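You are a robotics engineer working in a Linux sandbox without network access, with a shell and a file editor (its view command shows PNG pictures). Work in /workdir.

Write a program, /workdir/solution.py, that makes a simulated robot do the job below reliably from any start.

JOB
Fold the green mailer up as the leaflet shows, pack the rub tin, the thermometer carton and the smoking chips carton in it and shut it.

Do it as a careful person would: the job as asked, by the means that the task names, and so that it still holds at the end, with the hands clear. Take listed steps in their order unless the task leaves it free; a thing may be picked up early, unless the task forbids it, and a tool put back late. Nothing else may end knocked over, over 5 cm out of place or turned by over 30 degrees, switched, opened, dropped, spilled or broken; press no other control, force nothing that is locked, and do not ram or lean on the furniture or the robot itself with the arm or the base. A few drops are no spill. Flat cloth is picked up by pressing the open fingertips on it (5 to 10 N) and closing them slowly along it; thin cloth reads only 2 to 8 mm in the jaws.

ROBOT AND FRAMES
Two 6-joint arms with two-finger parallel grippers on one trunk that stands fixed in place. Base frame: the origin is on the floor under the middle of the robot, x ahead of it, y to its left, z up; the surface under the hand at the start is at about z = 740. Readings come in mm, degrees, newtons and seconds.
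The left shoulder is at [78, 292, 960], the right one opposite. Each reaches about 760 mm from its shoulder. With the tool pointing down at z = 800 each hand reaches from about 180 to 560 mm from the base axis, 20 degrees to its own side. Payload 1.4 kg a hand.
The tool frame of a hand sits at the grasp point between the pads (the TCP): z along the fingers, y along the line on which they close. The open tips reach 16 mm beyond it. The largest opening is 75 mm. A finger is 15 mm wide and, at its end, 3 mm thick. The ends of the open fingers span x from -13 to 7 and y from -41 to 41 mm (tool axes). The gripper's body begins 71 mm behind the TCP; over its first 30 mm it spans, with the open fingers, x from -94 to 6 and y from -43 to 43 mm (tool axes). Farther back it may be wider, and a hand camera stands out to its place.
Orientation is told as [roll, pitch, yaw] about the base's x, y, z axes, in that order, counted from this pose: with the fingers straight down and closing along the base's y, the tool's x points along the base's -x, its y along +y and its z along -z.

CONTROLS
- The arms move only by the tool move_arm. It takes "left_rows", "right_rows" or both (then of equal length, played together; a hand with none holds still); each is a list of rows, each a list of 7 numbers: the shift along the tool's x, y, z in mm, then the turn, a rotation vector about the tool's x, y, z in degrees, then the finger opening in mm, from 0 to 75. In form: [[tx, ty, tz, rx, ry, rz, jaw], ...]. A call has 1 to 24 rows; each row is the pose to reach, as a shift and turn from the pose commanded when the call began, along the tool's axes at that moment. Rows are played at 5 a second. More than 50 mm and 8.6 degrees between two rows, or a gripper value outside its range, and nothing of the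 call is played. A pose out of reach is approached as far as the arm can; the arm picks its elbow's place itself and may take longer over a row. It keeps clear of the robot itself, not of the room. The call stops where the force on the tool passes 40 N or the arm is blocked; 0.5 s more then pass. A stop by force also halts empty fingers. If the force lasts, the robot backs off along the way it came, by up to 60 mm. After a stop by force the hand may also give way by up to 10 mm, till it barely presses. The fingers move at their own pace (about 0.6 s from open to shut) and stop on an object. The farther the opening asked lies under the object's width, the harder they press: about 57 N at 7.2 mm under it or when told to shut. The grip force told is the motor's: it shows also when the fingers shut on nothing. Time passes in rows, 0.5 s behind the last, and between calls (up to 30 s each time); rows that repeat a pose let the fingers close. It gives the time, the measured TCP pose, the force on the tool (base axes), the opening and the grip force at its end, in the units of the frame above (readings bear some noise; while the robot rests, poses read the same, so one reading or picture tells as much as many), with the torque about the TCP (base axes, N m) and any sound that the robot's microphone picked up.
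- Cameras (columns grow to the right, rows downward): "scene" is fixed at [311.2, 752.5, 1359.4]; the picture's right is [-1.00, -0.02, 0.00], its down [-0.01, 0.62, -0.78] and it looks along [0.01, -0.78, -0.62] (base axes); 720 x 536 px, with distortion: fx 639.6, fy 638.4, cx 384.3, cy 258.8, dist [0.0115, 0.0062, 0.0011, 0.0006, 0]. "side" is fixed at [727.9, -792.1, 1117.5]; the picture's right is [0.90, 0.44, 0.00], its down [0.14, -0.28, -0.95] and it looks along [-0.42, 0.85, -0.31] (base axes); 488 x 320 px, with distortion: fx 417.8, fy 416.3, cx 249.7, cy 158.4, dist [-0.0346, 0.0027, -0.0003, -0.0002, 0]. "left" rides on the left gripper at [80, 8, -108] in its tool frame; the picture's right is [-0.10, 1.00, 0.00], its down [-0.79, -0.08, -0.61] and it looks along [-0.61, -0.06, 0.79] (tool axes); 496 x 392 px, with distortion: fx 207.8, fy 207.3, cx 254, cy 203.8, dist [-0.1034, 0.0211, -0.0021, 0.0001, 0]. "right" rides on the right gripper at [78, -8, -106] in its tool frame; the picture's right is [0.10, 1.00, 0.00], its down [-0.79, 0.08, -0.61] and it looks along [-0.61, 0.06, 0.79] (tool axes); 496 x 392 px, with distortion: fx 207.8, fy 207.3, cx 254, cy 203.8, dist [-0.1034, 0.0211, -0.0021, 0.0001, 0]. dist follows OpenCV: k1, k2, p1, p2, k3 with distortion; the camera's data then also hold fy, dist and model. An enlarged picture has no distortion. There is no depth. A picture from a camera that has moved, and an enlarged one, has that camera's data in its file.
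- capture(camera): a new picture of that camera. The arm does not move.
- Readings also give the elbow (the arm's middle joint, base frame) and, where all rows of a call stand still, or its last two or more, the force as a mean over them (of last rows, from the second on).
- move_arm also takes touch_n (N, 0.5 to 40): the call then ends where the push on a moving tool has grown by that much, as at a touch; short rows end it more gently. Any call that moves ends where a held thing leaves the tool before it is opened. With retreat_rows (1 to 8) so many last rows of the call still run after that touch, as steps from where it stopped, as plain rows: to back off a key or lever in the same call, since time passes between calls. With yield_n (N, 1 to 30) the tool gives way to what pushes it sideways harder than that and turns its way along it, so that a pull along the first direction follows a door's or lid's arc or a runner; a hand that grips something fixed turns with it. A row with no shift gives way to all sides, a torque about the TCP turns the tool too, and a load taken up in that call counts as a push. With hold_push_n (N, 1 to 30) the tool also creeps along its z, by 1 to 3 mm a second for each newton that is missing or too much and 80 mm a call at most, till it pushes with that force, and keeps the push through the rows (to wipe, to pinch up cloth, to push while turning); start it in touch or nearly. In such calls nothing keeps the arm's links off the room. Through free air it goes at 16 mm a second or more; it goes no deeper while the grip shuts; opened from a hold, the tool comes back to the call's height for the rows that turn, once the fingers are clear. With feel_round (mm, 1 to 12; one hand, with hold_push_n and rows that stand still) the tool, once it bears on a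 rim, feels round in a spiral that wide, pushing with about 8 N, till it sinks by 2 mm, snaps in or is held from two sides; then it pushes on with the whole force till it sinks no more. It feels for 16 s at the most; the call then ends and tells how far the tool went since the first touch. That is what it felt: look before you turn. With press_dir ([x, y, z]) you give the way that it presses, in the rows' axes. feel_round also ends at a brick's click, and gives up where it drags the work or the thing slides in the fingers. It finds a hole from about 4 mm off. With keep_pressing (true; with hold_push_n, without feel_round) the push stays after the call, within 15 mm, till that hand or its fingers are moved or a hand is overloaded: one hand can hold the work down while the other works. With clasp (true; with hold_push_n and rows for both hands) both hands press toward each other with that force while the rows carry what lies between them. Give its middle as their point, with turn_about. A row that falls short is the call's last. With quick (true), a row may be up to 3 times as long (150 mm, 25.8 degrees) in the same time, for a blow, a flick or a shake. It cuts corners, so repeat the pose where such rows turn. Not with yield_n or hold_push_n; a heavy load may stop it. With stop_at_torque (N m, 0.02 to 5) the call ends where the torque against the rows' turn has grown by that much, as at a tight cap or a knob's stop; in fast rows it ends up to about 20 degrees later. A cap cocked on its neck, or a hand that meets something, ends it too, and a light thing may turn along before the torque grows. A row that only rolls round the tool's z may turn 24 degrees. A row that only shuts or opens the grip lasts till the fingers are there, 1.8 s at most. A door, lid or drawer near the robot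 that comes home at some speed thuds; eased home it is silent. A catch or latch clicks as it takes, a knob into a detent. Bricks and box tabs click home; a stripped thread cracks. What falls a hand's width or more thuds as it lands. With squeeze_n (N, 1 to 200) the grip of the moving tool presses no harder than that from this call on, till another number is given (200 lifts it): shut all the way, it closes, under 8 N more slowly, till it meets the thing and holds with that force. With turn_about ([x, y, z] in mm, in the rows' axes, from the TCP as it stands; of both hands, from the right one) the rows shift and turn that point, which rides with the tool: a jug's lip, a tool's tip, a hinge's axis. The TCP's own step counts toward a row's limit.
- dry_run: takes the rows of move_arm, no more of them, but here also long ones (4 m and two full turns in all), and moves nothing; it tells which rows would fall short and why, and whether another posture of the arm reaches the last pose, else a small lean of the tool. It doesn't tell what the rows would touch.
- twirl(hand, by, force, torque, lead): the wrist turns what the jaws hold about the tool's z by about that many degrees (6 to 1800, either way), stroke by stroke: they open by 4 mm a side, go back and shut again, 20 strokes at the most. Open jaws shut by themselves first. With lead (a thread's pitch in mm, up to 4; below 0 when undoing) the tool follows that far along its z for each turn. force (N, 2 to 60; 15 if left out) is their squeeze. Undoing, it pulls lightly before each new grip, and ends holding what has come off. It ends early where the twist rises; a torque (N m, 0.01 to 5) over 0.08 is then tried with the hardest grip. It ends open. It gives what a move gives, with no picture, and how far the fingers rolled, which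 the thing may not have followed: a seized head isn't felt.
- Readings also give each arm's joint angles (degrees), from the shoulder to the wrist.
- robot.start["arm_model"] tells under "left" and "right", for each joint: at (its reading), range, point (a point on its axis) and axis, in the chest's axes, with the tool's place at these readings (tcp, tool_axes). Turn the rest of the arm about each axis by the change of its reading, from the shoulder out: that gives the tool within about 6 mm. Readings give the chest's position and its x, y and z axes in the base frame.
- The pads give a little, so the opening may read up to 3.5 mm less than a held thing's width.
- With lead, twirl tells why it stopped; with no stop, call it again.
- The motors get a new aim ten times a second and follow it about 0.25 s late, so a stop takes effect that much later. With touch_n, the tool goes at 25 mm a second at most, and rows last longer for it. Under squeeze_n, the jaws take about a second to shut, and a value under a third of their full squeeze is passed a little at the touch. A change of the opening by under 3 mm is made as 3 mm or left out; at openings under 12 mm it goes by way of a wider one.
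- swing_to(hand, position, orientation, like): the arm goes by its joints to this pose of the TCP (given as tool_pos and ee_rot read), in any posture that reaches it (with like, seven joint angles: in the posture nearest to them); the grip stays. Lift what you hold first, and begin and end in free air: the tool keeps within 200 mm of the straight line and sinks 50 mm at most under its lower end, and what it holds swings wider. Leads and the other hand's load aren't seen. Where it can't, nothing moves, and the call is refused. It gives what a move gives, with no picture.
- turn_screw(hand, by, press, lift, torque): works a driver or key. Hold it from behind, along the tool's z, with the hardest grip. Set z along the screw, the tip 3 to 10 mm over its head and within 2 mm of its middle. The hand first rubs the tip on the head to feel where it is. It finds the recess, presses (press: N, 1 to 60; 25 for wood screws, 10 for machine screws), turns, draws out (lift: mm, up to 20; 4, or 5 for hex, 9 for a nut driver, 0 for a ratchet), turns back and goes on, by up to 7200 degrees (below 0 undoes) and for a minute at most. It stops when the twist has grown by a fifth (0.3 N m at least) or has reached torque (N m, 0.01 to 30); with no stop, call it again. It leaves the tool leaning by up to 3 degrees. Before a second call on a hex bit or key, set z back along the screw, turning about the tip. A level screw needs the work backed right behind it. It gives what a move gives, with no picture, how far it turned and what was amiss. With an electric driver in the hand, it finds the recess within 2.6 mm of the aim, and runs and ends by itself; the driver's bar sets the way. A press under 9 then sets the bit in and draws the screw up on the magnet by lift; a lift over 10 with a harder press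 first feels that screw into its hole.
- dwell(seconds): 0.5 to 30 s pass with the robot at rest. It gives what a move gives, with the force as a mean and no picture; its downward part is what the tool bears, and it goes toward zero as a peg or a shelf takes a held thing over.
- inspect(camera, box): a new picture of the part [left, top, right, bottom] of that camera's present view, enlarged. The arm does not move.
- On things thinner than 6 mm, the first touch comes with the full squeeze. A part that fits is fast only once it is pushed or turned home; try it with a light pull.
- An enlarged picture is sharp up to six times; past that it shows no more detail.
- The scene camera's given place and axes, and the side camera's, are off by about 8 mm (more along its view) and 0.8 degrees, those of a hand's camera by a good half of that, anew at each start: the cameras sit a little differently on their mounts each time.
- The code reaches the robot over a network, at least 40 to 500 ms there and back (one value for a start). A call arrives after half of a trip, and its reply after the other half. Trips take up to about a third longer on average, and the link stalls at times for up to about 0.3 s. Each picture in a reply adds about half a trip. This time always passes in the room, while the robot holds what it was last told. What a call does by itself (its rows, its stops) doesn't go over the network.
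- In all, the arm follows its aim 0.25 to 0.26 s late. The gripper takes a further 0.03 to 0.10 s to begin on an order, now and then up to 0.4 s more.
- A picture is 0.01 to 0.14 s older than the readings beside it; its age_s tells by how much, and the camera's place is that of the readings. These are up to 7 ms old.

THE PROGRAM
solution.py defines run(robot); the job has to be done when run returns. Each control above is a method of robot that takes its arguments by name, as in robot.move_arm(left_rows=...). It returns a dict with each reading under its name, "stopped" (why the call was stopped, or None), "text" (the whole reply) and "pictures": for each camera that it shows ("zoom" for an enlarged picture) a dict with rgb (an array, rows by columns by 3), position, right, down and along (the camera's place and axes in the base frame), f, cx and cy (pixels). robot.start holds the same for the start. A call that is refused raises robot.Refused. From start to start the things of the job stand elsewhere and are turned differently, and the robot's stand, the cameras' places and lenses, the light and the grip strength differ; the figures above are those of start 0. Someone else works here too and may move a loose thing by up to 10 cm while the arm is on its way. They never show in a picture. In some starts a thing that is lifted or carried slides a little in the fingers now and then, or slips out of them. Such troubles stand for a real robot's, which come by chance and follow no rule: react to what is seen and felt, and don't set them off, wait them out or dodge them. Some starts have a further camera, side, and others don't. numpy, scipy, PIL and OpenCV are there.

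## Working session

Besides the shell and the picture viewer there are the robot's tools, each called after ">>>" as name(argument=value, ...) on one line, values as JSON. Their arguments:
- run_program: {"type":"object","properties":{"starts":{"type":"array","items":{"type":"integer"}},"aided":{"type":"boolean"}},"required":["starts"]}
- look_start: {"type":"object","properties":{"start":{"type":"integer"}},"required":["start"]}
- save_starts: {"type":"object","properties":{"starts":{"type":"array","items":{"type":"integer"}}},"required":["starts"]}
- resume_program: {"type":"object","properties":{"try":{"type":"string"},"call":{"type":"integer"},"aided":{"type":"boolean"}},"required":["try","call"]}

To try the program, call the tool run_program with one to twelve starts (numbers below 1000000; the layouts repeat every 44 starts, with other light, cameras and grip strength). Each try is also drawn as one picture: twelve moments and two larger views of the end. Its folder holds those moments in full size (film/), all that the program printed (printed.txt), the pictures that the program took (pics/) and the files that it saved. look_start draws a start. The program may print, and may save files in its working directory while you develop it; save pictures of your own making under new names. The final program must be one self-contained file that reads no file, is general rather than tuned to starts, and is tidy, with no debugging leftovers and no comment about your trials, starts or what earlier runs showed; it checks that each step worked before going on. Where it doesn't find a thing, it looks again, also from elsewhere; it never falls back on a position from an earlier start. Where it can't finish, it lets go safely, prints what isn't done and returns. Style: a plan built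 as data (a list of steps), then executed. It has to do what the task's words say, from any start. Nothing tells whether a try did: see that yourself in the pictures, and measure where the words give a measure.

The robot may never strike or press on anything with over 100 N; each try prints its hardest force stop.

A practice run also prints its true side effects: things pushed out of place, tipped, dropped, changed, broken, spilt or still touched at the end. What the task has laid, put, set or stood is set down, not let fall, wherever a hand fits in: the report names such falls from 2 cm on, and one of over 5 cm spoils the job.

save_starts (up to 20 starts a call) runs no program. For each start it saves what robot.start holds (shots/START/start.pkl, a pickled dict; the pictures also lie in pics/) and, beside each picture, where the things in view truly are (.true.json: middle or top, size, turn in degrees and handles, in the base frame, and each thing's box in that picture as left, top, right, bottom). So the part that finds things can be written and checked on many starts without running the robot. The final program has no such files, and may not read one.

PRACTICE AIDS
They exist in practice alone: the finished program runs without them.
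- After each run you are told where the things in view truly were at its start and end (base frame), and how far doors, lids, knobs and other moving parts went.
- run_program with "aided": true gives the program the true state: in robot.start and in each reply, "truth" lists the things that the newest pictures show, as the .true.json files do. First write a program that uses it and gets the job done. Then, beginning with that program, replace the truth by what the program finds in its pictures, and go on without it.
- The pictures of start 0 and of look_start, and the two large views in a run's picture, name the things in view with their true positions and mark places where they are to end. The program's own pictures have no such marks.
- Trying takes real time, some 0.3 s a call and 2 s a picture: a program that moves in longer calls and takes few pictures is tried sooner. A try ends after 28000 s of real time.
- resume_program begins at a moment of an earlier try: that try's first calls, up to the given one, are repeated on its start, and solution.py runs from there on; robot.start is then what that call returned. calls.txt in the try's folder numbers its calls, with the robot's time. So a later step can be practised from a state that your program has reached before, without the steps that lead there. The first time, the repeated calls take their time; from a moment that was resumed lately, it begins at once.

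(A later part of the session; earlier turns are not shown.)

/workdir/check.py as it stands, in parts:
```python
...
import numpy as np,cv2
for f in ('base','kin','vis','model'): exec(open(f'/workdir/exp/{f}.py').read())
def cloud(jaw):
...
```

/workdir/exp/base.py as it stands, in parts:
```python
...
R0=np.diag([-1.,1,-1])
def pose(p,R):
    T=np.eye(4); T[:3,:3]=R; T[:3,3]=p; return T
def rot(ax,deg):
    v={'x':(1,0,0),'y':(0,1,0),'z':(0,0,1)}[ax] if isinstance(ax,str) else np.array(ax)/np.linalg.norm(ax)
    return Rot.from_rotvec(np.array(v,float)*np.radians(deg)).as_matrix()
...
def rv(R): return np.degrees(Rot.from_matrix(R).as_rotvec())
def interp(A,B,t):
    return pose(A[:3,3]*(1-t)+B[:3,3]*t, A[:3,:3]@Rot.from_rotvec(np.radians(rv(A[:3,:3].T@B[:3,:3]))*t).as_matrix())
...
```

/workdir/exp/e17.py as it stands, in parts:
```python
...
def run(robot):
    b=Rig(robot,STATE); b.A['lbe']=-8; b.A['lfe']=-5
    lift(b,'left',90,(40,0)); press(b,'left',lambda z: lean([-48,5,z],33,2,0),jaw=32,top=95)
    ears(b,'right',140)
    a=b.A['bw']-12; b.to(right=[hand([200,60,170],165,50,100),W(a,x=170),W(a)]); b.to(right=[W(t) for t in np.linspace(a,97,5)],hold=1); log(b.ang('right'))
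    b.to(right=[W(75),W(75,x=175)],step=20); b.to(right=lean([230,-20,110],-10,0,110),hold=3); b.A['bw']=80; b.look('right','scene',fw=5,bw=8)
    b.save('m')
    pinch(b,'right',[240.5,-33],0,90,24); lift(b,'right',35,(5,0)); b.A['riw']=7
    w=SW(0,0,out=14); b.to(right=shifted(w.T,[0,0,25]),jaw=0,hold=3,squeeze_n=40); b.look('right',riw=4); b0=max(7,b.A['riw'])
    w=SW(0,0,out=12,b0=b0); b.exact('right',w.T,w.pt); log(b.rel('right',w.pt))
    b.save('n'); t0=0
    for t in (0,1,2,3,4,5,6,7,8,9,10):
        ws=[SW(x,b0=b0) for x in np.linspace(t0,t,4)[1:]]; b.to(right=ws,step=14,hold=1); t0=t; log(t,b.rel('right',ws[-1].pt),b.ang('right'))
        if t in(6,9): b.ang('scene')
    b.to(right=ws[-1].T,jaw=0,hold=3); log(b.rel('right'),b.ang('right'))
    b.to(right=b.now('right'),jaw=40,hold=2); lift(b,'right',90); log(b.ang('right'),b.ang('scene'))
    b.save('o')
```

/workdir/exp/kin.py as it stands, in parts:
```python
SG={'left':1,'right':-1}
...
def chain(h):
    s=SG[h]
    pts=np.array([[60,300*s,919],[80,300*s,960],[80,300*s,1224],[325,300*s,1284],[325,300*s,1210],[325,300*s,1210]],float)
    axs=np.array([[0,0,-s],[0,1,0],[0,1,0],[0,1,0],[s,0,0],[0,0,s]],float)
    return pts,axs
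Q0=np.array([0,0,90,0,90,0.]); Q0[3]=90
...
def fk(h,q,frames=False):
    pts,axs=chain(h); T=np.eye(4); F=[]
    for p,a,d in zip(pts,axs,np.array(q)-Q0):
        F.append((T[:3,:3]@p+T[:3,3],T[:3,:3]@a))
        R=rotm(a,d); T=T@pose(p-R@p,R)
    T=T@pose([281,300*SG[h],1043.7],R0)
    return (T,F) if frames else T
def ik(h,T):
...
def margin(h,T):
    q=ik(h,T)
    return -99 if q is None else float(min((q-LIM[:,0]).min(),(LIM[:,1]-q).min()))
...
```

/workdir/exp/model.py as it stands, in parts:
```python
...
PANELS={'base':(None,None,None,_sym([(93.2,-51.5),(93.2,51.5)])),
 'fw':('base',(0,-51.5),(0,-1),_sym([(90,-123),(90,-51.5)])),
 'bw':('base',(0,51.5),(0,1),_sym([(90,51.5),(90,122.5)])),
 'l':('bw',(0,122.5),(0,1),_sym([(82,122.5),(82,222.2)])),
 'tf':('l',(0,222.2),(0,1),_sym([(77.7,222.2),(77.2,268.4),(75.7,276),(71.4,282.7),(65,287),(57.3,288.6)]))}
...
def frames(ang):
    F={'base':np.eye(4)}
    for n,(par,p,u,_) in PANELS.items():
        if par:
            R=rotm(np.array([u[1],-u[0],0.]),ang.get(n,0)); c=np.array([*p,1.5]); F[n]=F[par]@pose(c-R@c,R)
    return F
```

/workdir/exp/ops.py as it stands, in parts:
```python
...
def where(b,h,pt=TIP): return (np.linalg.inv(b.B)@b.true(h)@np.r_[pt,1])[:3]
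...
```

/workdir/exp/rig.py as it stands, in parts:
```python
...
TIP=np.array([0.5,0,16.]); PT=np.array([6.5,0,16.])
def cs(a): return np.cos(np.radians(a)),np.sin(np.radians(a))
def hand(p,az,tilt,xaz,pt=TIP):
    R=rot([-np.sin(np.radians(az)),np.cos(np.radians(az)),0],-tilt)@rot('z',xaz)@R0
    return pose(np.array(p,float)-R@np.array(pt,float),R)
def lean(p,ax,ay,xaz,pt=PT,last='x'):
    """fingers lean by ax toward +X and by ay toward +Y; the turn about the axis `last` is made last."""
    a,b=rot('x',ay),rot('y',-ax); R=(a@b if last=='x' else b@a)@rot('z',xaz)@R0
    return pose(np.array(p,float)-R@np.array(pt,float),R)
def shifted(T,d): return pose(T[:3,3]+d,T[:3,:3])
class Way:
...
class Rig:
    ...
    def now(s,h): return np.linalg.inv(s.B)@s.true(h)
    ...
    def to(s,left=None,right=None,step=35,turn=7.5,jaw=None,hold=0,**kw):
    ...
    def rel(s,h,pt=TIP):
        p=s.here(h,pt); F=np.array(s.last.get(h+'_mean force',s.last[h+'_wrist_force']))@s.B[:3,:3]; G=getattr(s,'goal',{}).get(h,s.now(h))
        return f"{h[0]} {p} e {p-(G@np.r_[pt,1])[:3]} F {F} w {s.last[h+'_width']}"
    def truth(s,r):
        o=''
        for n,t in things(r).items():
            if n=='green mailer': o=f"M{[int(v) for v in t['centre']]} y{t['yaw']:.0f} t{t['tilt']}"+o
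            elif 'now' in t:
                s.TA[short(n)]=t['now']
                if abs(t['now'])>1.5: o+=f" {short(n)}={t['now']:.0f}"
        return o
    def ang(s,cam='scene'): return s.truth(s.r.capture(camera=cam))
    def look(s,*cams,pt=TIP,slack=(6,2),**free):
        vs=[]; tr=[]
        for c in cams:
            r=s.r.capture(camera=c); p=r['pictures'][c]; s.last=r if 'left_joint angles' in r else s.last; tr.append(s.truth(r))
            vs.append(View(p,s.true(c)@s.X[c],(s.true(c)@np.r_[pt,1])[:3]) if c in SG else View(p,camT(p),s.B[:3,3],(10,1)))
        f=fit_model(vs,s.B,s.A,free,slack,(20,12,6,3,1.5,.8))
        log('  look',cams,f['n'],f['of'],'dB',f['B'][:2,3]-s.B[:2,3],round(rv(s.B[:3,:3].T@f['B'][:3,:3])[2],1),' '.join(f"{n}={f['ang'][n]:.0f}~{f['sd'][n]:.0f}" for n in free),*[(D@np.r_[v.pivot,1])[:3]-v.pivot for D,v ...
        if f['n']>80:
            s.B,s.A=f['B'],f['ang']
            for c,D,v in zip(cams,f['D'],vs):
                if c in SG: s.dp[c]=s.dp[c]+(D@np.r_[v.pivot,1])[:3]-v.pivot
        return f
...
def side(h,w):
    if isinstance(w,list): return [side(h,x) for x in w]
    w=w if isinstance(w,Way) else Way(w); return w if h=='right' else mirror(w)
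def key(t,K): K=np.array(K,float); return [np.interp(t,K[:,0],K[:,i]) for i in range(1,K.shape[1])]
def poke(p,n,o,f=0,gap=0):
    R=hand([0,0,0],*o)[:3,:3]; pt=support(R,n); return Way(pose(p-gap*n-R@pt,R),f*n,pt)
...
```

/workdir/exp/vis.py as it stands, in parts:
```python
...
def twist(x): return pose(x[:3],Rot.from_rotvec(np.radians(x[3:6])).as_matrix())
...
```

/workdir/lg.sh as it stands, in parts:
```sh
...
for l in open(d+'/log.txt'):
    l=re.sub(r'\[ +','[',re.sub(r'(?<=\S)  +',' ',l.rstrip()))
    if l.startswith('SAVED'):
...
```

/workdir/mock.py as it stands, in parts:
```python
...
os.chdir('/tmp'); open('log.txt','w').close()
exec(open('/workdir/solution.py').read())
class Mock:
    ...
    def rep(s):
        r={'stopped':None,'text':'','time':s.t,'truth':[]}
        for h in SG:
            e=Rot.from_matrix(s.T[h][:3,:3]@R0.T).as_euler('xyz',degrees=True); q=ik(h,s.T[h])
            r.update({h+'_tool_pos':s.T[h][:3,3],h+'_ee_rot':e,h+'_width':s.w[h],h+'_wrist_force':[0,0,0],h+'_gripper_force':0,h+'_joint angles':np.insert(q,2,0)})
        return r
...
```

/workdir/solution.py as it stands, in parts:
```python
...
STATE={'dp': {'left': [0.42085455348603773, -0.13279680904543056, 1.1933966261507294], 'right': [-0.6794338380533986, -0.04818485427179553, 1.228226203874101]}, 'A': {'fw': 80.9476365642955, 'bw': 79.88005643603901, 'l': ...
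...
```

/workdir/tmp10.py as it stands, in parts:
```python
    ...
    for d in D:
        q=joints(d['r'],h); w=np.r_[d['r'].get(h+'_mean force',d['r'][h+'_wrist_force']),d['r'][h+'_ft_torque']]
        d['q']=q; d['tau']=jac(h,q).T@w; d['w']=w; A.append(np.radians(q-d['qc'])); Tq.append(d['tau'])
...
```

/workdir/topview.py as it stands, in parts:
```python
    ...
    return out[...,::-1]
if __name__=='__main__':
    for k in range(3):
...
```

```bash
mkdir -p /workdir/loc && cd /workdir && cat > sim.py <<'E'
# my own local replica (built from measurements) for offline debugging of motions
import mujoco, numpy as np, cv2, pickle, os, sys
_G={}
for f in ('base','kin','vis','model'): exec(open(f'/workdir/exp/{f}.py').read(),_G)
globals().update({k:v for k,v in _G.items() if not k.startswith('__')})
S=lambda v: ' '.join(f'{x:.6g}' for x in np.ravel(v))
KP=np.array([75,75,75,12,10,9.]); ITEMS={'thermometer carton':((125,42,16),(.15,.3,.7)),'smoking chips carton':((105,54,16),(.8,.65,.1)),'rub tin':((95,56,16),(.7,.12,.1))}
def quat(R): q=Rot.from_matrix(R).as_quat(); return np.r_[q[3],q[:3]]
CL={'fw':.18,'bw':.18,'l':.164,'tf':.155,'fe':.066,'be':.066,'lw':.092,'ow':.104,'wt':.098,'iw':.098}
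def kind(n): return n if n in CL else n[1:]
def xml(P):
    A=[]; act=[]; eq=[]; ex=[]
    def mesh(n,V): A.append(f'<mesh name="{n}" vertex="{S(np.array(V)/1000)}"/>')
    def panel(n,o):
        par,p,u,poly=PANELS[n]; poly=np.array(poly,float); c=np.zeros(3) if par is None else np.r_[p,1.5]
        if n=='base': poly=poly*[91.5/93.2,50/51.5]
        elif par is not None:
            d=(poly-p)@u; poly=poly+np.outer(np.maximum(0,1.5-d),u)
            if kind(n) in('ow','wt'): poly=poly-np.outer((d>d.max()-.1)*1.5,u)
        mesh(n,[np.r_[x,y,z]-c for x,y in poly for z in (0,3)])
        s=f'<body name="{n}" pos="{S((c-o)/1000)}">'
        s+='<freejoint name="base"/>' if par is None else f'<joint name="{n}" axis="{u[1]} {-u[0]} 0" armature="3e-5" damping="1.5e-3" range="{S(P["range"].get(kind(n),(-120,178)))}" solreffriction=".004 1" solimpfriction=".99 .99 .001" solreflimit=".004 1"/>'
        s+=f'<geom name="{n}" type="mesh" mesh="{n}" density="{P["rho"]}" rgba=".18 .45 .25 1" friction="{P["mu"]} .002 .0001"/>'
        return s+''.join(panel(k,c) for k in PANELS if PANELS[k][0]==n)+'</body>'
    W=panel('base',np.zeros(3))
    Z=[17.5,-12,-35,-50,-60]; X0=[-5.5,-34,-58,-95,-95]; TH=[3.2,6.5,17,25,26]
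    for sg in (-1,1):
        for i in range(3):
            ks=[i,i+1] if i<2 else [2,3,4]; mesh(f'f{sg}{i}',[[x,sg*y,Z[k]] for k in ks for x in (X0[k],6.5) for y in (0,TH[k])])
    for h in SG:
        pts,axs=chain(h); o=np.zeros(3); s=''; tcp=np.array([281,300*SG[h],1043.7]); c=h[0].upper(); col='rgba=".8 .8 .8 1" mass="0"'; bit=2 if h=='left' else 4; ct=f'contype="{bit}" conaffinity="{7-bit}"'
        for i in range(6):
            s+=f'<body name="{h}{i}" pos="{S((pts[i]-o)/1000)}" gravcomp="1"><inertial pos="0 0 0" mass="{[.3,.3,.6,.4,.2,.2][i]}" diaginertia="1e-3 1e-3 1e-3"/><joint name="{h}{i}" axis="{S(axs[i])}" armature="{.05 if i<3 else .005}" damping="{KP[i]*.08}" frictionloss="{P["fric"]*[.3,.4,.4,.06,.05,.05][i]}" solimpfriction=".99 .99 .001" solreffriction=".004 1"/>'; o=pts[i]
            if i==1: s+=f'<geom name="{c}upper" type="capsule" fromto="0 0 0 0 0 .264" size=".035" {col} {ct}/>'
            if i==2: s+=f'<geom name="{c}forearm" type="capsule" fromto="0.05 0 .06 .245 0 .06" size=".036" {col} {ct}/>'
            if i==3: s+=f'<geom name="{c}link4" type="capsule" fromto="0 0 0 0 0 -.06" size=".036" {col} {ct}/>'
            act.append(f'<position name="{h}{i}" joint="{h}{i}" kp="{KP[i]}"/>')
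        dark=f'rgba=".12 .12 .12 1" mass="0" {ct}'
        s+=f'<body name="{h}tool" pos="{S((tcp-o)/1000)}" quat="{S(quat(R0))}" gravcomp="1"><inertial pos="-.04 0 -.09" mass=".4" diaginertia="1e-3 1e-3 1e-3"/>'
        s+=f'<geom name="{c}plate" type="box" pos="-.0445 0 -.0715" size=".0505 .042 .0115" {dark}/><geom name="{c}wrist" type="capsule" fromto="-.044 0 -.11 -.044 0 -.175" size=".032" {dark}/>'
        s+=f'<geom name="{c}stick" type="capsule" fromto="-.02 0 -.125 .08 0 -.125" size=".006" {dark}/><geom name="{c}cam" type="box" pos=".089 {.008*SG[h]} -.119" size=".011 .011 .011" {dark} group="3"/>'
        for sg in (-1,1):
            s+=f'<body name="{h}f{sg}" gravcomp="1"><inertial pos="0 0 0" mass=".08" diaginertia="5e-5 5e-5 5e-5"/><joint name="{h}f{sg}" type="slide" axis="0 {sg} 0" range="0 .0375" damping="30" armature=".3" solreflimit=".004 1"/>'
            s+=''.join(f'<geom name="{c}{["tip","mid","root"][i]}{"-+"[sg>0]}" type="mesh" mesh="f{sg}{i}" {dark} priority="2" condim="4" friction="{P["muf"]} .003 .0001"/>' for i in range(3))+'</body>'
        W+=s+'</body>'*7
        eq.append(f'<joint joint1="{h}f-1" joint2="{h}f1" solref=".004 1" solimp=".99 .99 .001"/>'); act.append(f'<position name="{h}jaw" joint="{h}f1" kp="32000" forcerange="-114 114"/>')
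    for i,(n,(sz,c)) in enumerate(ITEMS.items()): W+=f'<body name="{n}" pos="{1.5+.3*i} 0 .748"><freejoint name="{n}"/><geom name="{n.split()[0]}" type="box" size="{S(np.array(sz)/2000)}" mass=".05" rgba="{S(c)} 1" friction=".5"/></body>'
    return f'''<mujoco><option timestep=".002" integrator="implicitfast" cone="elliptic" impratio="10" noslip_iterations="0" tolerance="1e-7"/><default><geom solref=".004 1" solimp=".96 .99 .001"/></default><asset>{''.join(A)}</asset><worldbody>
<geom name="table" type="plane" pos="0 0 .74" size="3 3 .1" priority="1" friction="{P['mut']} .002 .0001" rgba=".55 .5 .45 1"/><geom name="shelf" type="box" pos=".11 0 .8425" size=".06 .2 .0275" rgba=".15 .15 .15 1"/>{W}</worldbody><equality>{''.join(eq)}</equality><actuator>{''.join(act)}</actuator></mujoco>'''
class Refused(Exception): pass
class Sim:
    Refused=Refused
    def __init__(s,off=None,**P):
        s.P=P=dict(dict(rho=420,mu=.45,mut=.42,muf=1.2,fric=.5,Mp=1.3,range={'wt':(-30,100),'iw':(-30,100)}),**P); s.m=m=mujoco.MjModel.from_xml_string(xml(P)); s.d=mujoco.MjData(m)
        s.H=list(PANELS)[1:]; j=[m.joint(n).id for n in s.H]; s.j=np.array(j); s.qa=m.jnt_qposadr[j]; s.da=m.jnt_dofadr[j]
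        s.Mp=P['Mp']*np.array([CL[kind(n)] for n in s.H]); s.set=np.zeros(len(j)); s.mx=np.zeros(len(j)); m.dof_frictionloss[s.da]=.1*s.Mp
        s.aq={h:[m.joint(f'{h}{i}').qposadr[0] for i in range(6)] for h in SG}; s.ac={h:[m.actuator(f'{h}{i}').id for i in range(6)] for h in SG}
        s.off=off or {h:np.zeros(6) for h in SG}; s.cmd={}; s.jaw={}; s.aimjaw={}; s.lock=set(); s.con={}; s.sound=[]; s.film=[]; s.crease()
    def crease(s):
        th=np.degrees(s.d.qpos[s.qa]); s.mx=np.maximum(s.mx,np.abs(th)); cr=s.mx>14
        y=np.where(cr,.45*s.mx+7.7,14); s.set=np.clip(s.set,th-y,th+y); k=s.Mp/np.where(cr,y,10.8)*57.3
        s.m.jnt_stiffness[s.j]=k; s.m.qpos_spring[s.qa]=np.radians(s.set); return th
    def place(s,B,ang={},cmd=None,jaw=None,items={}):
        d=s.d; a=s.m.joint('base').qposadr[0]; d.qpos[a:a+7]=np.r_[B[:3,3]/1000,quat(B[:3,:3])]
        for n,v in ang.items():
            i=s.H.index(n); th,mx,st=v if np.ndim(v) else (v,max(14,abs(v)/.55+14) if abs(v)>2 else 0,v); d.qpos[s.qa[i]]=np.radians(th); s.mx[i]=mx; s.set[i]=st
        for n,(x,y,yaw) in items.items(): a=s.m.joint(n).qposadr[0]; d.qpos[a:a+7]=np.r_[x/1000,y/1000,.748,quat(rot('z',yaw))]
        for h in SG:
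            s.cmd[h]=np.array(cmd[h]); q=ik(h,s.cmd[h])+s.off[h]; d.qpos[s.aq[h]]=d.ctrl[s.ac[h]]=np.radians(q-Q0); s.jaw[h]=s.aimjaw[h]=float(jaw[h])
            for sg in (-1,1): d.joint(f'{h}f{sg}').qpos=jaw[h]/2000
            d.actuator(h+'jaw').ctrl=jaw[h]/2000
        s.crease(); mujoco.mj_forward(s.m,d); s.start=s.reply()
    def dump(s): return pickle.dumps(dict(q=s.d.qpos.copy(),v=s.d.qvel.copy(),c=s.d.ctrl.copy(),fr=s.m.actuator_forcerange.copy(),o={k:getattr(s,k) for k in('set','mx','cmd','jaw','aimjaw','lock','off')}))
    def load(s,b):
        b=pickle.loads(b); s.d.qpos[:]=b['q']; s.d.qvel[:]=b['v']; s.d.ctrl[:]=b['c']; s.m.actuator_forcerange[:]=b['fr']; s.__dict__.update(b['o']); s.crease(); s.latch(); mujoco.mj_forward(s.m,s.d); s.start=s.reply()
    def body(s,n): b=s.d.body(n); return pose(b.xpos*1000,b.xmat.reshape(3,3))
    def angles(s): return dict(zip(s.H,np.degrees(s.d.qpos[s.qa])))
    def q(s,h): return np.degrees(s.d.qpos[s.aq[h]])+Q0
    def force(s,h):
        T,F=fk(h,s.q(h),True); J=np.array([np.r_[np.cross(a,T[:3,3]-p)/1000,a] for p,a in F]); tau=KP*(s.d.qpos[s.aq[h]]-s.d.ctrl[s.ac[h]])
        return np.linalg.lstsq(J,tau,rcond=1e-3)[0]
    def truth(s):
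        B=s.body('base'); t=[dict(name='green mailer',centre=(B[:3,3]+[0,0,1.5]).round().tolist(),yaw=np.degrees(np.arctan2(B[1,0],B[0,0])),tilt=round(np.degrees(np.arccos(min(1,B[2,2])))))]
        return t+[dict(name='green mailer '+' '.join(n),now=a) for n,a in s.angles().items()]
    def reply(s,stopped=None,text=''):
        r=dict(stopped=stopped,text=text+''.join('\nsound: '+x for x in s.sound),time=round(s.d.time,1),truth=s.truth(),pictures={}); s.sound=[]
        for h in SG:
            q=s.q(h)-s.off[h]; T=fk(h,q); f=s.force(h)
            r.update({h+'_tool_pos':T[:3,3],h+'_ee_rot':Rot.from_matrix(T[:3,:3]@R0.T).as_euler('xyz',degrees=True),h+'_width':round(float(s.d.joint(h+'f1').qpos[0]*2000),1),h+'_wrist_force':f[:3],h+'_ft_torque':f[3:],h+'_gripper_force':abs(s.d.actuator(h+'jaw').force[0]/2),h+'_joint angles':np.insert(q,2,0)})
        return r
    def latch(s):
        A=s.angles()
        for c in 'rl':
            if c not in s.lock and A[c+'iw']>60 and A[c+'wt']>60:
                F=np.linalg.inv(s.body('base'))@s.body(c+'iw'); p=F@[69.3*(1 if c=='r' else -1),0,0,1]
                if abs(abs(p[0])-86.5)<2.5 and p[2]<6 and abs(A[c+'ow']-90)<6: s.lock.add(c); s.sound.append('click '+c)
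            if c in s.lock:
                for k in('ow','wt','iw'): s.m.jnt_range[s.m.joint(c+k).id]=np.radians([89,91])
    def contacts(s):
        f=np.zeros(6); d=s.d; now={}
        for i in range(d.ncon):
            g=sorted(s.m.geom(int(x)).name for x in d.contact.geom[i])
            if 'table' in g and g[0][0] not in 'LR': continue
            mujoco.mj_contactForce(s.m,d,i,f); k='|'.join(g); now[k]=now.get(k,0)+f[0]
        for k,v in now.items():
            if v>.15: s.con[k]=max(s.con.get(k,0),v)
    def touched(s): c=' '.join(f'{k}:{v:.0f}' if v>=1 else f'{k}:.{v*10:.0f}' for k,v in s.con.items()); s.con={}; return c
    def run(s,dur,qs=None,js=None,limit=40):
        for k in range(int(round(dur/.02))):
            t=(k+1)*.02
            for h in SG:
                if qs and h in qs:
                    ts=np.arange(len(qs[h]))*.2; s.d.ctrl[s.ac[h]]=np.radians([np.interp(t-.17,ts,qs[h][:,i]) for i in range(6)]); s.aimjaw[h]=js[h][min(len(ts)-1,int(np.ceil(max(0,t-.2)/.2)))]
                s.jaw[h]+=np.clip(s.aimjaw[h]-s.jaw[h],-2.5,2.5); s.d.actuator(h+'jaw').ctrl=s.jaw[h]/2000
            for _ in range(2): mujoco.mj_step(s.m,s.d,5); s.crease()
            if k%3==0: s.contacts(); s.latch()
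            if k%10==0 and qs and any(np.linalg.norm(s.force(h)[:3])>limit for h in qs): return 'force'
    def move_arm(s,left_rows=None,right_rows=None,squeeze_n=None,**kw):
        qs={}; js={}; n=0; text=''
        for h,rows in (('left',left_rows),('right',right_rows)):
            if not rows: continue
            if squeeze_n: s.m.actuator(h+'jaw').forcerange[:]=np.array([-2,2])*min(57,squeeze_n)
            Q=[ik(h,s.cmd[h])]; J=[s.aimjaw[h]]; T=T0=s.cmd[h]
            for row in rows:
                Tn=T0@twist(np.array(row[:6])); q=ik(h,Tn)
                if np.linalg.norm(Tn[:3,3]-T[:3,3])>50 or np.linalg.norm(rv(T[:3,:3].T@Tn[:3,:3]))>8.6 or not 0<=row[6]<=75: raise Refused('row too long')
                if q is None or margin(h,Tn)<0: text+=f'\nrow out of reach {h} {q}'; break
                Q.append(q); J.append(row[6]); T=Tn
            s.cmd[h]=T; qs[h]=np.array(Q)+s.off[h]-Q0; js[h]=J; n=max(n,len(Q)-1)
        stop=s.run(.2*n+.5+(.5 if squeeze_n else 0),qs,js)
        if stop:
            for h in qs: s.cmd[h]=fk(h,s.q(h)-s.off[h]); s.d.ctrl[s.ac[h]]=s.d.qpos[s.aq[h]]
            s.run(.5)
        return s.reply(stop,text)
    def dwell(s,seconds): s.run(seconds); return s.reply()
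    def capture(s,camera): return s.reply()
    def cast(s,C,V,group=None):
        n=len(V); ids=np.zeros(n,np.int32); dist=np.zeros(n); N=np.zeros(n*3)
        mujoco.mj_multiRay(s.m,s.d,C/1000,V.ravel(),group,True,-1,ids,dist,N,n,3.); N=N.reshape(-1,3)
        shade=.55+.35*np.abs(N@[.3,.45,.84])+.25*np.abs((N*V).sum(1)); return np.where(ids[:,None]<0,.9,s.m.geom_rgba[ids,:3]*shade[:,None]),ids
    def view(s,az=-60,el=25,w=300,h=240,fov=420,at=(0,0,60),tag=''):
        B=s.body('base'); R=B[:3,:3]@rot('z',az+90)@rot('x',-90-el); C=(B@np.r_[at,1])[:3]-R[:,2]*1200; y,x=np.mgrid[:h,:w]
        V=np.c_[(x.ravel()-w/2)*fov/w,(y.ravel()-h/2)*fov/w,np.full(w*h,1200.)]@R.T; V/=np.linalg.norm(V,axis=1)[:,None]
        hide=[i for i in range(s.m.ngeom) if s.m.geom(i).name[1:] in('upper','helf')]; s.m.geom_group[hide]=5
        c,ids=s.cast(C,V,np.array([1,1,1,1,1,0],np.uint8)); s.m.geom_group[hide]=0; c=np.sqrt(c.reshape(h,w,3)); ids=ids.reshape(h,w); e=np.zeros((h,w),bool); e[1:]|=ids[1:]!=ids[:-1]; e[:,1:]|=ids[:,1:]!=ids[:,:-1]; c[e]*=.5
        im=np.ascontiguousarray((np.clip(c,0,1)*255).astype(np.uint8)[...,::-1]); cv2.putText(im,tag,(3,13),0,.45,(0,0,200),1,16); s.film.append(im); return im
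    def sheet(s,name='/workdir/v/sim.png',cols=4):
        f=s.film+[s.film[0]*0]*(-len(s.film)%cols); cv2.imwrite(name,np.vstack([np.hstack(f[i:i+cols]) for i in range(0,len(f),cols)])); s.film=[]
E
cat > loc.py <<'E'
# usage: loc.py START exp/eN.py [key=value...]   START = real state file (flat blank) or loc/NAME snapshot
import sys,time,re; from sim import *
def setup(start,exp,seed=None,quiet=False,**P):
    G={}; os.chdir('/workdir/loc')
    for f in ('base','kin','vis','model','fit','rig'): exec(compile(open(f'/workdir/exp/{f}.py').read(),f,'exec'),G)
    if start.endswith('.state'):
        exec(open('/workdir/'+start).read(),G); st=G['STATE']; sim=Sim({h:np.array(v) for h,v in st['off'].items()},**P); B=np.array(st['B']); B[2,3]=740; sim.place(B,st.get('A',{}),st['cmd'],st['jaw'])
    else:
        G['STATE'],b=pickle.load(open(f'/workdir/loc/{start}.pkl','rb')); sim=Sim(**P); sim.load(b)
    rng=np.random.default_rng(seed); noise=0 if seed is None else 1; sim.lines=[]
    def log(*a):
        l=re.sub(r'\[ +','[',re.sub(r'(?<=\S)  +',' ',' '.join(map(str,a))))
        if l.startswith((' exact','  exact','  down','  press')): return
        c=sim.touched(); l+=(' {'+c+'}' if c else ''); sim.lines.append(l)
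        if not quiet: print(l)
    def look(s,*cams,pt=None,slack=None,**free):
        B=sim.body('base'); s.B=pose([*(B[:2,3]+noise*rng.normal(size=2)*1.2),740],rot('z',np.degrees(np.arctan2(B[1,0],B[0,0]))+noise*rng.normal()*.5)); A=sim.angles()
        s.A.update({n:A[n]+noise*rng.normal()*1.5 for n in free}); s.last=sim.reply()
    def save(s,name):
        st={k:({h:np.array(x).tolist() for h,x in v.items()} if isinstance(v,dict) else v.tolist()) for k,v in s.__dict__.items() if k in('off','X','B','cmd','jaw','dp','A','TA')}
        if seed is None: pickle.dump((st,sim.dump()),open(f'/workdir/loc/{name}.pkl','wb'))
        log('SAVED',name,round(sim.d.time),s.ang())
    G['STATE']['dp']={h:[0,0,0] for h in SG}; G['log']=log; G['Rig'].look=look; G['Rig'].save=save; G['Rig'].pic=lambda s,*a,**k: None if quiet else sim.view(*a,**k); G['sim']=sim
    exec(compile(open('/workdir/'+exp).read(),exp,'exec'),G); return sim,G
if __name__=='__main__':
    sim,G=setup(sys.argv[1],sys.argv[2],**{a.split('=')[0]:eval(a.split('=')[1]) for a in sys.argv[3:]}); t=time.time()
    try: G['run'](sim)
    except RuntimeError as e: print('ERR',e)
    print('real',round(time.time()-t),'sim',round(sim.d.time))
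    if sim.film: sim.sheet()
E
python3 - <<'E'
s=open('/workdir/exp/rig.py').read()
s=s.replace("    def ang(s,cam='scene')","    def pic(s,*a,**k): pass\n    def ang(s,cam='scene')"); open('/workdir/exp/rig.py','w').write(s)
E
time python3 loc.py runs/008_start16/a.state exp/e16.py 2>&1 | cut -c1-260; sed 's/  */ /g' runs/029_start16/log.txt | grep -v -e exact -e down -e press -e look | cut -c1-170
```

```text
  pinch r [33.9 -47.9 3.7] e [-1.1 0.3 -1.8] F [1.5 -2.8 23.4] w 69.5 M[392, 4, 741] y-93 t0 fw=29 {Rtip+|table:14 Rtip-|base:32 Rtip+|fw:14}
STOP force {Rtip-|base:20 Rtip+|fw:12 Ltip-|base:29 Rtip-|table:17 Rtip+|row:33 Rtip-|rbe:8 Rtip+|rbe:7}
  pinch r [109.4 48.8 4.4] e [-0.6 3.6 -1.1] F [0.5 -0.1 -0.1] w 65.1 M[392, 4, 741] y-93 t0 fw=8 bw=4
STOP force {Ltip-|base:27 Rtip-|rbe:8 Rtip+|rbe:9 Rtip+|row:6}
STOP force {Ltip-|base:25}
r [56.1 77.9 196. ] e [1.1 -0.1 0.9] F [0. 1.7 0.3] w 0.0 M[392, 4, 741] y-93 t0 fw=8 {Ltip-|base:24}
SAVED h 64 M[385, 10, 742] y-93 t0 fw=8 {Ltip-|base:24 Ltip+|liw:15 Ltip-|liw:7}
r [55.9 -69.6 155.7] e [0.9 -0.3 1. ] F [-0.3 1.5 0.2] w 0.0 M[385, 10, 742] y-93 t0 fw=8 {Ltip-|liw:9 Ltip+|liw:18}
r [40.6 -3.3 63.4] e [0.6 -2.4 1. ] F [0.3 -1.4 0.3] w 0.0 M[385, 10, 742] y-93 t0 fw=8 {Ltip-|liw:9 Ltip+|liw:13}
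  bear r [78.5 -77. 7.6] e [34.1 -59.3 -37.1] F [0.3 1.4 2.3] w -0.0 M[385, 10, 742] y-93 t0 fw=6 {Ltip-|liw:9 Ltip+|liw:13 Rtip-|fw:3}
SAVED i 86 M[385, 10, 742] y-93 t0 fw=7 {Rtip-|fw:1 Ltip-|liw:10 Ltip+|liw:13}
r [16.5 -57.2 71.1] e [-7.1 -11.8 8.5] F [3. -8.4 6.2] w -0.0 M[385, 10, 741] y-93 t0 fw=89 {Ltip-|liw:10 Ltip+|liw:12 Ltip-|base:31 Rplate|shelf:4 Rwrist|shelf:14 Rtip-|fw:6 Lplate|Rmid-:6}
r [17.6 -96.8 56.2] e [-3.1 -6.4 0.4] F [-1.4 -0.1 0.1] w -0.0 M[385, 10, 741] y-93 t0 fw=54 {Ltip-|base:30 Rtip-|fw:4 Lplate|Rmid-:4}
M[390, 10, 742] y-91 t0 fw=52 {Ltip-|base:26 Rtip-|fw:5}
SAVED j 120 M[391, 10, 742] y-91 t0 fw=50 {Rtip-|fw:1 Ltip+|liw:14 Ltip-|liw:7}
  bear r [9.3 6.1 29.1] e [0.5 3.5 -6.1] F [-1.9 -3.3 6.8] w -0.0 M[396, 10, 741] y-90 t0 fw=155 rfe=-12 lfe=-12 {Rtip-|fw:7 Ltip-|liw:9 Ltip+|liw:15 rfe|row:25 lfe|low:25}
SAVED k 133 M[396, 10, 742] y-90 t0 fw=83 {Rtip-|fw:7 rfe|row:25 lfe|low:25 Ltip-|liw:10 Ltip+|liw:12}
real 13 sim 133
 pinch r [ 33.1 -44.6 -0.9] e [-1.9 3.6 -6.4] F [ 1.8 -0.9 21.2] w 51.4 M[384, 7, 742] y-92 t0 fw=6
 pinch r [112.8 39. -3.5] e [ 2.8 -6.2 -9. ] F [ 0.5 1.1 24.8] w 68.2 M[384, 7, 741] y-92 t0 rbe=10 bw=51 fw=6
r [ 64.3 87. 185.2] e [ 9.3 8.9 -9.9] F [1.6 3.3 0.7] w 0.0 M[384, 7, 741] y-92 t0 bw=78 fw=6 l=8
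SAVED h t 97.0
r [ 54.7 -63.3 157. ] e [-0.3 6. 2.3] F [-0.5 3.2 0.3] w 0.0 M[380, 11, 742] y-91 t0 l=7
r [35.6 3.4 70.4] e [-4.4 4.2 8.1] F [ 0.9 -1.7 1.1] w 0.0 M[380, 11, 742] y-91 t0 l=3 bw=129 fw=6
 bear r [ 40.8 -18.5 43.8] e [ 1.4 -0.2 -1.3] F [ 1.7 3.2 11.6] w 0.0 M[380, 11, 741] y-91 t0 l=9 bw=146 rbe=-19 fw=6 lbe=-19
SAVED i t 121.0
r [ 22.9 -48.6 65.1] e [-0.6 -3.2 2.5] F [ 0.9 -4.1 1.3] w 0.0 M[380, 11, 741] y-91 t0 fw=94 bw=82 lbe=-8 rbe=-8
r [ 22.6 -92.8 52.1] e [ 1.8 -2.4 -3.6] F [-1.9 1.3 0.6] w 0.0 M[380, 11, 741] y-91 t0 fw=57 bw=82 lbe=-8 rbe=-8
M[385, 12, 743] y-90 t2 fw=50 lbe=-8 bw=81
SAVED j t 157.3
 bear r [10.4 -0.8 37.9] e [ 1.5 -1.9 3.5] F [ 1.3 -8. 15.7] w 0.0 M[388, 12, 741] y-90 t0 fw=144 bw=80 rfe=-14 lfe=-14 rbe=-8 lbe=-8
SAVED k t 171.2
real	0m13.959s
user	0m13.994s
sys	0m0.080s
```

```bash
cd /workdir && python3 - <<'E'
s=open('sim.py').read()
s=s.replace("limit=40","limit=55").replace("q=s.q(h)-s.off[h]; T=fk(h,q); f=s.force(h)","q=s.q(h)-s.off[h]+.2*np.degrees(s.d.ctrl[s.ac[h]]-s.d.qpos[s.aq[h]]); T=fk(h,q); f=s.force(h)")
s=s.replace("max(14,abs(v)/.55+14) if abs(v)>2 else 0,v)","max(14,abs(v)/.55+14) if abs(v)>2 else 0,v+(6 if n=='bw' and v>50 else 0))")
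open('sim.py','w').write(s)
s=open('exp/e17.py').read()
s=s.replace("b.A['lfe']=-5\n","b.A['lfe']=-5\n",1)
open('exp/e17.py','w').write(s)
E
python3 loc.py runs/029_start16/k.state exp/e17.py 2>&1 | cut -c1-300
```

```text
M[424, -40, 741] y-78 t0 fw=101 bw=82 rfe=9 rbe=-7 lfe=-5 lbe=-6 {Ltip+|liw:915 Lmid+|liw:915 Ltip-|table:34 rfe|row:7 Ltip-|low:24 Rmid+|rfe:4 Rtip+|fw:12 Lroot-|lfe:3 Lmid-|fw:20 Rroot+|rfe:7 Ltip+|low:24 Rroot+|fw:21 Lmid-|lfe:8 Rplate|rfe:8}
STOP force {Lmid-|fw:5 Rroot+|fw:3 Rplate|rfe:8 Rroot+|rfe:7 Lmid-|lfe:6 Ltip-|low:23 Ltip+|low:13}
M[424, -40, 741] y-78 t0 fw=65 bw=82 rfe=-5 rbe=-7 lfe=-4 lbe=-6 {Ltip-|low:22 Ltip+|low:4 Rplate|rfe:3 Rplate|fw:2}
ERR right limit [ 523.7 -235.6  920.4] [ -5.9  64.4  31.5  89.8  39.9 -28.2]
real 5 sim 35
```

```bash
cd /workdir && python3 - <<'E'
s=open('loc.py').read()
s=s.replace("    else:\n        G['STATE'],b","""    elif start.startswith('new:'):
        A=eval('dict('+start[4:]+')'); B=pose([A.pop('x',392),A.pop('y',5),740],rot('z',A.pop('yaw',-90))); cmd={h:G['hand']([330,230*SG[h],900],0,10,-20*SG[h]) for h in SG}; jaw={h:0. for h in SG}
        G['STATE']=dict(B=B,A={k:np.ravel(v)[0] for k,v in A.items()},cmd=cmd,jaw=jaw,off={h:np.zeros(6) for h in SG}); sim=Sim(**P); sim.place(B,A,cmd,jaw); sim.run(1.); sim.touched()
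    else:
        G['STATE'],b""")
open('loc.py','w').write(s)
E
sed -e "s/lift(b,'left',90,(40,0)); press/press/" exp/e17.py > exp/s17.py; python3 loc.py "new:fw=81,bw=80,rfe=(-5,20,-5),lfe=(-5,20,-5),rbe=(-8,25,-8),lbe=(-8,25,-8)" exp/s17.py 2>&1 | cut -c1-250
```

```text
M[393, 11, 741] y-89 t0 fw=93 bw=74 rfe=110 rbe=-8 lfe=-5 lbe=-8 {Ltip-|base:31 Ltip+|base:8 Rtip+|rfe:17 Lplate|fw:2 rfe|row:16 Rmid+|rfe:15 Rtip-|rfe:8 base|rfe:.4}
STOP force {base|rfe:1 Ltip-|base:29 Rtip-|rfe:8 Rtip+|rfe:4 Ltip+|base:8}
M[393, 11, 741] y-89 t0 fw=82 bw=75 rfe=57 rbe=-8 lfe=-5 lbe=-8 {Ltip-|base:28 Ltip+|base:8}
M[393, 11, 741] y-89 t0 fw=81 bw=92 l=4 tf=4 rfe=55 rbe=-8 lfe=-5 lbe=-8 {Ltip-|base:30 Ltip+|base:10 Rmid+|tf:3 Rtip+|tf:2 Lplate|l:4}
SAVED m 46 M[393, 11, 741] y-89 t0 fw=81 bw=75 rfe=55 rbe=-8 lfe=-5 lbe=-8 {Ltip-|base:30 Lplate|l:3 Rtip+|tf:3 Ltip+|base:7 Rmid+|tf:4}
  pinch r [165.1 -33.6 -5.7] e [-0.6 -0.6 -11.2] F [2.5 -1.3 22.6] w 67.4 M[393, 10, 741] y-89 t0 fw=81 bw=76 rfe=53 rbe=-8 rwt=4 riw=22 lfe=-5 lbe=-8 {Ltip-|base:24 Ltip+|base:8 Rtip-|table:12 Rtip+|rwt:27 Rtip-|riw:14 Rroot+|rfe:4}
r [249.2 -24.2 8.2] e [0. -0.2 0.4] F [-0.1 -1.5 0.7] w -0.0 {Ltip-|base:23 Ltip+|base:12 Rroot+|rfe:9 Rtip+|rwt:19 Rtip-|riw:12}
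SAVED n 65 M[393, 10, 741] y-89 t0 fw=82 bw=76 rfe=54 rbe=-8 riw=5 lfe=-5 lbe=-8
0 r [235.5 -24.5 11.8] e [-1.8 -0.5 5.4] F [3.4 1. -0.4] w 0.1 M[393, 10, 741] y-89 t0 fw=82 bw=76 rfe=54 rbe=-8 riw=4 lfe=-5 lbe=-8 {Ltip-|base:23 Ltip+|base:12 Rtip-|riw:4}
1 r [218.4 -24.4 57.8] e [-7.2 -0.4 6.7] F [0.9 1.3 -0.4] w 0.0 M[393, 10, 741] y-89 t0 fw=82 bw=76 rfe=54 rbe=-8 riw=4 lfe=-5 lbe=-8 {Ltip-|base:23 Ltip+|base:12 Rtip-|riw:3}
2 r [185.5 -25.9 92.4] e [-6.2 -1.9 4.3] F [1. 1.5 -0.1] w 0.0 M[393, 10, 741] y-89 t0 fw=82 bw=76 rfe=54 rbe=-8 riw=4 lfe=-5 lbe=-8 {Ltip-|base:23 Ltip+|base:12}
3 r [138.6 -24.4 121.1] e [-5.8 -0.4 5.3] F [0.5 1.5 0.1] w -0.0 M[393, 10, 741] y-89 t0 fw=82 bw=76 rfe=54 rbe=-8 riw=4 lfe=-5 lbe=-8 {Ltip-|base:22 Ltip+|base:12}
4 r [87.9 -25.4 129.9] e [-6.4 -1.4 3.8] F [0.1 1.6 0.1] w 40.0 M[393, 10, 741] y-89 t0 fw=81 bw=76 rfe=54 rbe=-8 riw=4 lfe=-5 lbe=-8 {Ltip-|base:23 Ltip+|base:8}
5 r [56.5 -28.2 109.9] e [-1.8 -4.2 -2.4] F [0.9 -1.2 -0.1] w 72.0 M[393, 10, 741] y-89 t0 fw=81 bw=76 rfe=54 rbe=-8 riw=4 lfe=-5 lbe=-8 {Ltip-|base:23 Ltip+|base:12}
6 r [46.5 -20.4 78.2] e [3.7 3.6 -0.9] F [2.1 -0.1 2.5] w 63.0 M[393, 10, 741] y-89 t0 fw=89 bw=76 rfe=60 rbe=-8 riw=4 lfe=-5 lbe=-8 {Ltip-|base:23 Ltip+|base:12 Rtip-|rfe:3}
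7 r [51.2 -15.5 63. ] e [4.5 8.5 7.9] F [2.9 -0.9 9.1] w 54.2 M[393, 10, 741] y-89 t0 fw=93 bw=78 rfe=65 rbe=-8 riw=5 lfe=-5 lbe=-8 {Ltip-|base:22 Ltip+|base:12 Rtip-|rfe:8 rfe|row:8}
8 r [63.4 -13.1 53. ] e [5. 10.9 16.1] F [3. -1.8 14. ] w 38.8 M[393, 10, 741] y-89 t0 fw=93 bw=80 rfe=69 rbe=-8 riw=5 lfe=-5 lbe=-8 {Ltip-|base:21 Ltip+|base:11 rfe|row:14 Rtip-|rfe:12}
9 r [75.5 -22.4 27.9] e [3.1 1.6 0.3] F [0.1 1.1 4.2] w 23.6 M[393, 10, 741] y-89 t0 fw=86 bw=82 rfe=45 rbe=-8 riw=5 lfe=-5 lbe=-8 {Ltip-|base:25 Ltip+|base:12 rfe|row:18 Rtip-|rfe:13}
10 r [86.3 -29. 19.6] e [1.6 -5. -5. ] F [-1.5 0.9 1. ] w 10.3 M[393, 10, 741] y-89 t0 fw=82 bw=76 rfe=41 rbe=-8 riw=5 lfe=-5 lbe=-8 {Ltip-|base:28 Ltip+|base:12 Rmid-|rfe:3}
r [89.6 -21.5 27.1] e [-0.3 -1.5 -0.1] F [-0.1 -0.5 -0.5] w 0.0 M[393, 10, 741] y-89 t0 fw=81 bw=76 rfe=48 rbe=-8 riw=5 lfe=-5 lbe=-8 {Ltip-|base:29 Ltip+|base:6 Rmid-|rfe:1}
M[393, 10, 741] y-89 t0 fw=80 bw=76 rfe=48 rbe=-8 riw=5 lfe=-5 lbe=-8 M[393, 10, 741] y-89 t0 fw=80 bw=76 rfe=48 rbe=-8 riw=5 lfe=-5 lbe=-8 {Ltip-|base:29 Ltip+|base:12 Rmid-|rfe:1}
SAVED o 85 M[393, 10, 741] y-89 t0 fw=80 bw=76 rfe=48 rbe=-8 riw=5 lfe=-5 lbe=-8
real 9 sim 85
```

```bash
cd /workdir
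python3 - <<'E'
s=open('loc.py').read()
s=s.replace("    G['STATE']['dp']=","""    shown={}
    def ang(s,cam=None):
        A=sim.angles(); B=sim.body('base'); A.update(x=B[0,3],y=B[1,3],yaw=np.degrees(np.arctan2(B[1,0],B[0,0])),tilt=np.degrees(np.arccos(min(1,B[2,2]))))
        o=[n for n in A if abs(A[n]-shown.get(n,0))>1.5]; shown.update({n:A[n] for n in o}); return ' '.join(f'{n}={A[n]:.0f}' for n in o)
    G['Rig'].ang=ang
    G['STATE']['dp']=""")
open('loc.py','w').write(s)
s=open('exp/rig.py').read()
s=s.replace('''return f"{h[0]} {p} e {p-(G@np.r_[pt,1])[:3]} F {F} w {s.last[h+'_width']}"''','''i=lambda v:','.join(str(int(round(x))) for x in v); return f"{h[0]} {i(p)} e {i(p-(G@np.r_[pt,1])[:3])} F {i(F)} w{s.last[h+'_width']:.0f}"''')
s+='''
def on(A,n,x,y,z=0):
    F=frames(A)[n]; return (F@[x,y,z,1])[:3],F[:3,2]
def go(b,h,w,**k): return b.to(**{h:side(h,w)},**k)
def clamp(b,h,P=15,x=55,z=46,tilt=30):
    def H(a,up=0,f=0):
        p,_=on({'fw':a},'fw',x,-50-z,1.5); return Way(lean(p+[0,0,up],-tilt,90-a,180,TIP,'x'),[0,0,-f])
    a=b.A['fw']; go(b,h,H(a,60),jaw=40); go(b,h,H(a),hold=1); go(b,h,H(a),jaw=0,squeeze_n=25,hold=3); go(b,h,[H(90),H(90,0,P)],step=6,hold=1); b.A['fw']=90
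def unclamp(b,h,up=60):
    b.to(**{h:b.now(h)},step=8); b.to(**{h:b.now(h)},jaw=30,hold=2); b.to(**{h:shifted(b.now(h),[0,0,up])})
def FE(a,up=0,r=34,z=44,tilt=15):
    c,s=cs(a); return hand([90+r*c,-51.5+r*s,z+up],a,tilt,a)
def front_ear(b,h,top=158):
    go(b,h,FE(12,55),jaw=50); go(b,h,FE(12),hold=1); go(b,h,FE(12),jaw=0,squeeze_n=15,hold=3)
    go(b,h,[FE(a) for a in np.linspace(12,top,21)],hold=1); log('ear',b.ang(h)); b.pic()
    go(b,h,[FE(a) for a in np.linspace(top,88,11)]); go(b,h,FE(88),jaw=24,hold=2); go(b,h,FE(88,55))
def BE(a,wall,f=2.3,gap=0,r=38,up=0):
    p,n=on({'bw':wall,'rbe':a},'rbe',90+r,51.5+np.interp(a,[0,60,140],[14,13,16]))
    return poke(p+[0,0,up],n,key(a,[(0,178,58,100),(70,165,57,80),(150,140,58,55)]),f,gap)
def back_ear(b,h,top=150):
    w=b.A['bw']; W=lambda a: np.interp(a,[0,60],[w,88])
    go(b,h,[hand([200,20,90],165,45,85),BE(0,w,0,22,r=80,up=10)],jaw=0); go(b,h,BE(0,w,0,22),hold=1); b.pic(az=20)
    a0=0
    for a in (30,70,110,top):
        go(b,h,[BE(t,W(t)) for t in np.linspace(a0,a,5)],step=10,hold=1); a0=a; log(a,b.ang(h)); b.pic(az=-20,el=50)
    go(b,h,[BE(t,88,0) for t in np.linspace(top,70,7)],step=15); go(b,h,hand([160,5,40],165,55,80))
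'''
open('exp/rig.py','w').write(s)
E
cat > exp/s18.py <<'E'
def run(robot):
    b=Rig(robot,STATE); log(b.ang())
    clamp(b,'left'); log('clamp',b.rel('left'),b.ang()); b.pic()
    back_ear(b,'right'); log(b.ang())
    go(b,'right',[hand([180,-20,110],165,20,40)])
    front_ear(b,'right'); log(b.ang())
    b.save('ears')
E
K="new:fw=81,bw=80,rfe=(-5,20,-5),lfe=(-5,20,-5),rbe=(-8,25,-8),lbe=(-8,25,-8)"; python3 loc.py $K exp/s18.py 2>&1 | cut -c1-250
```

```text
fw=81 bw=80 rfe=-5 rbe=-8 lfe=-5 lbe=-8 x=392 y=5 yaw=-90
clamp l -63,-58,38 e -8,-7,-8 F 0,-1,15 w3 fw=90 {Ltip-|fw:19 Ltip+|fw:15 Lmid+|fw:13 Lmid-|fw:12}
30 bw=87 rbe=23 {Ltip-|fw:19 Lmid-|fw:11 Ltip+|fw:14 Lmid+|fw:14 Rtip+|rbe:3}
70 rbe=70 {Ltip-|fw:19 Lmid-|fw:11 Ltip+|fw:13 Lmid+|fw:14 Rtip+|rbe:3}
110 rbe=110 {Ltip-|fw:19 Lmid-|fw:12 Ltip+|fw:15 Lmid+|fw:14 Rtip+|rbe:3}
150 bw=84 rbe=142 x=395 y=8 yaw=-88 {Ltip-|fw:18 Lmid-|fw:12 Ltip+|fw:18 Lmid+|fw:11 Rtip+|rbe:4}
rbe=77 {Ltip-|fw:15 Lmid-|fw:13 Ltip+|fw:17 Lmid+|fw:10 Rtip+|rbe:3}
ear rfe=122 rbe=74 x=389 {Ltip-|fw:19 Lmid-|fw:21 Ltip+|fw:30 Lmid+|fw:12 Rtip-|rfe:19 Rtip+|rfe:23 Lplate|Rplate:17}
fw=91 bw=82 rfe=73 x=385 y=6 {Lmid-|fw:23 Ltip+|fw:30 Rtip-|rfe:19 Rtip+|rfe:20 Lplate|Rplate:16 Ltip-|fw:16 Lmid+|fw:11}
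SAVED ears 40 
real 4 sim 40
```

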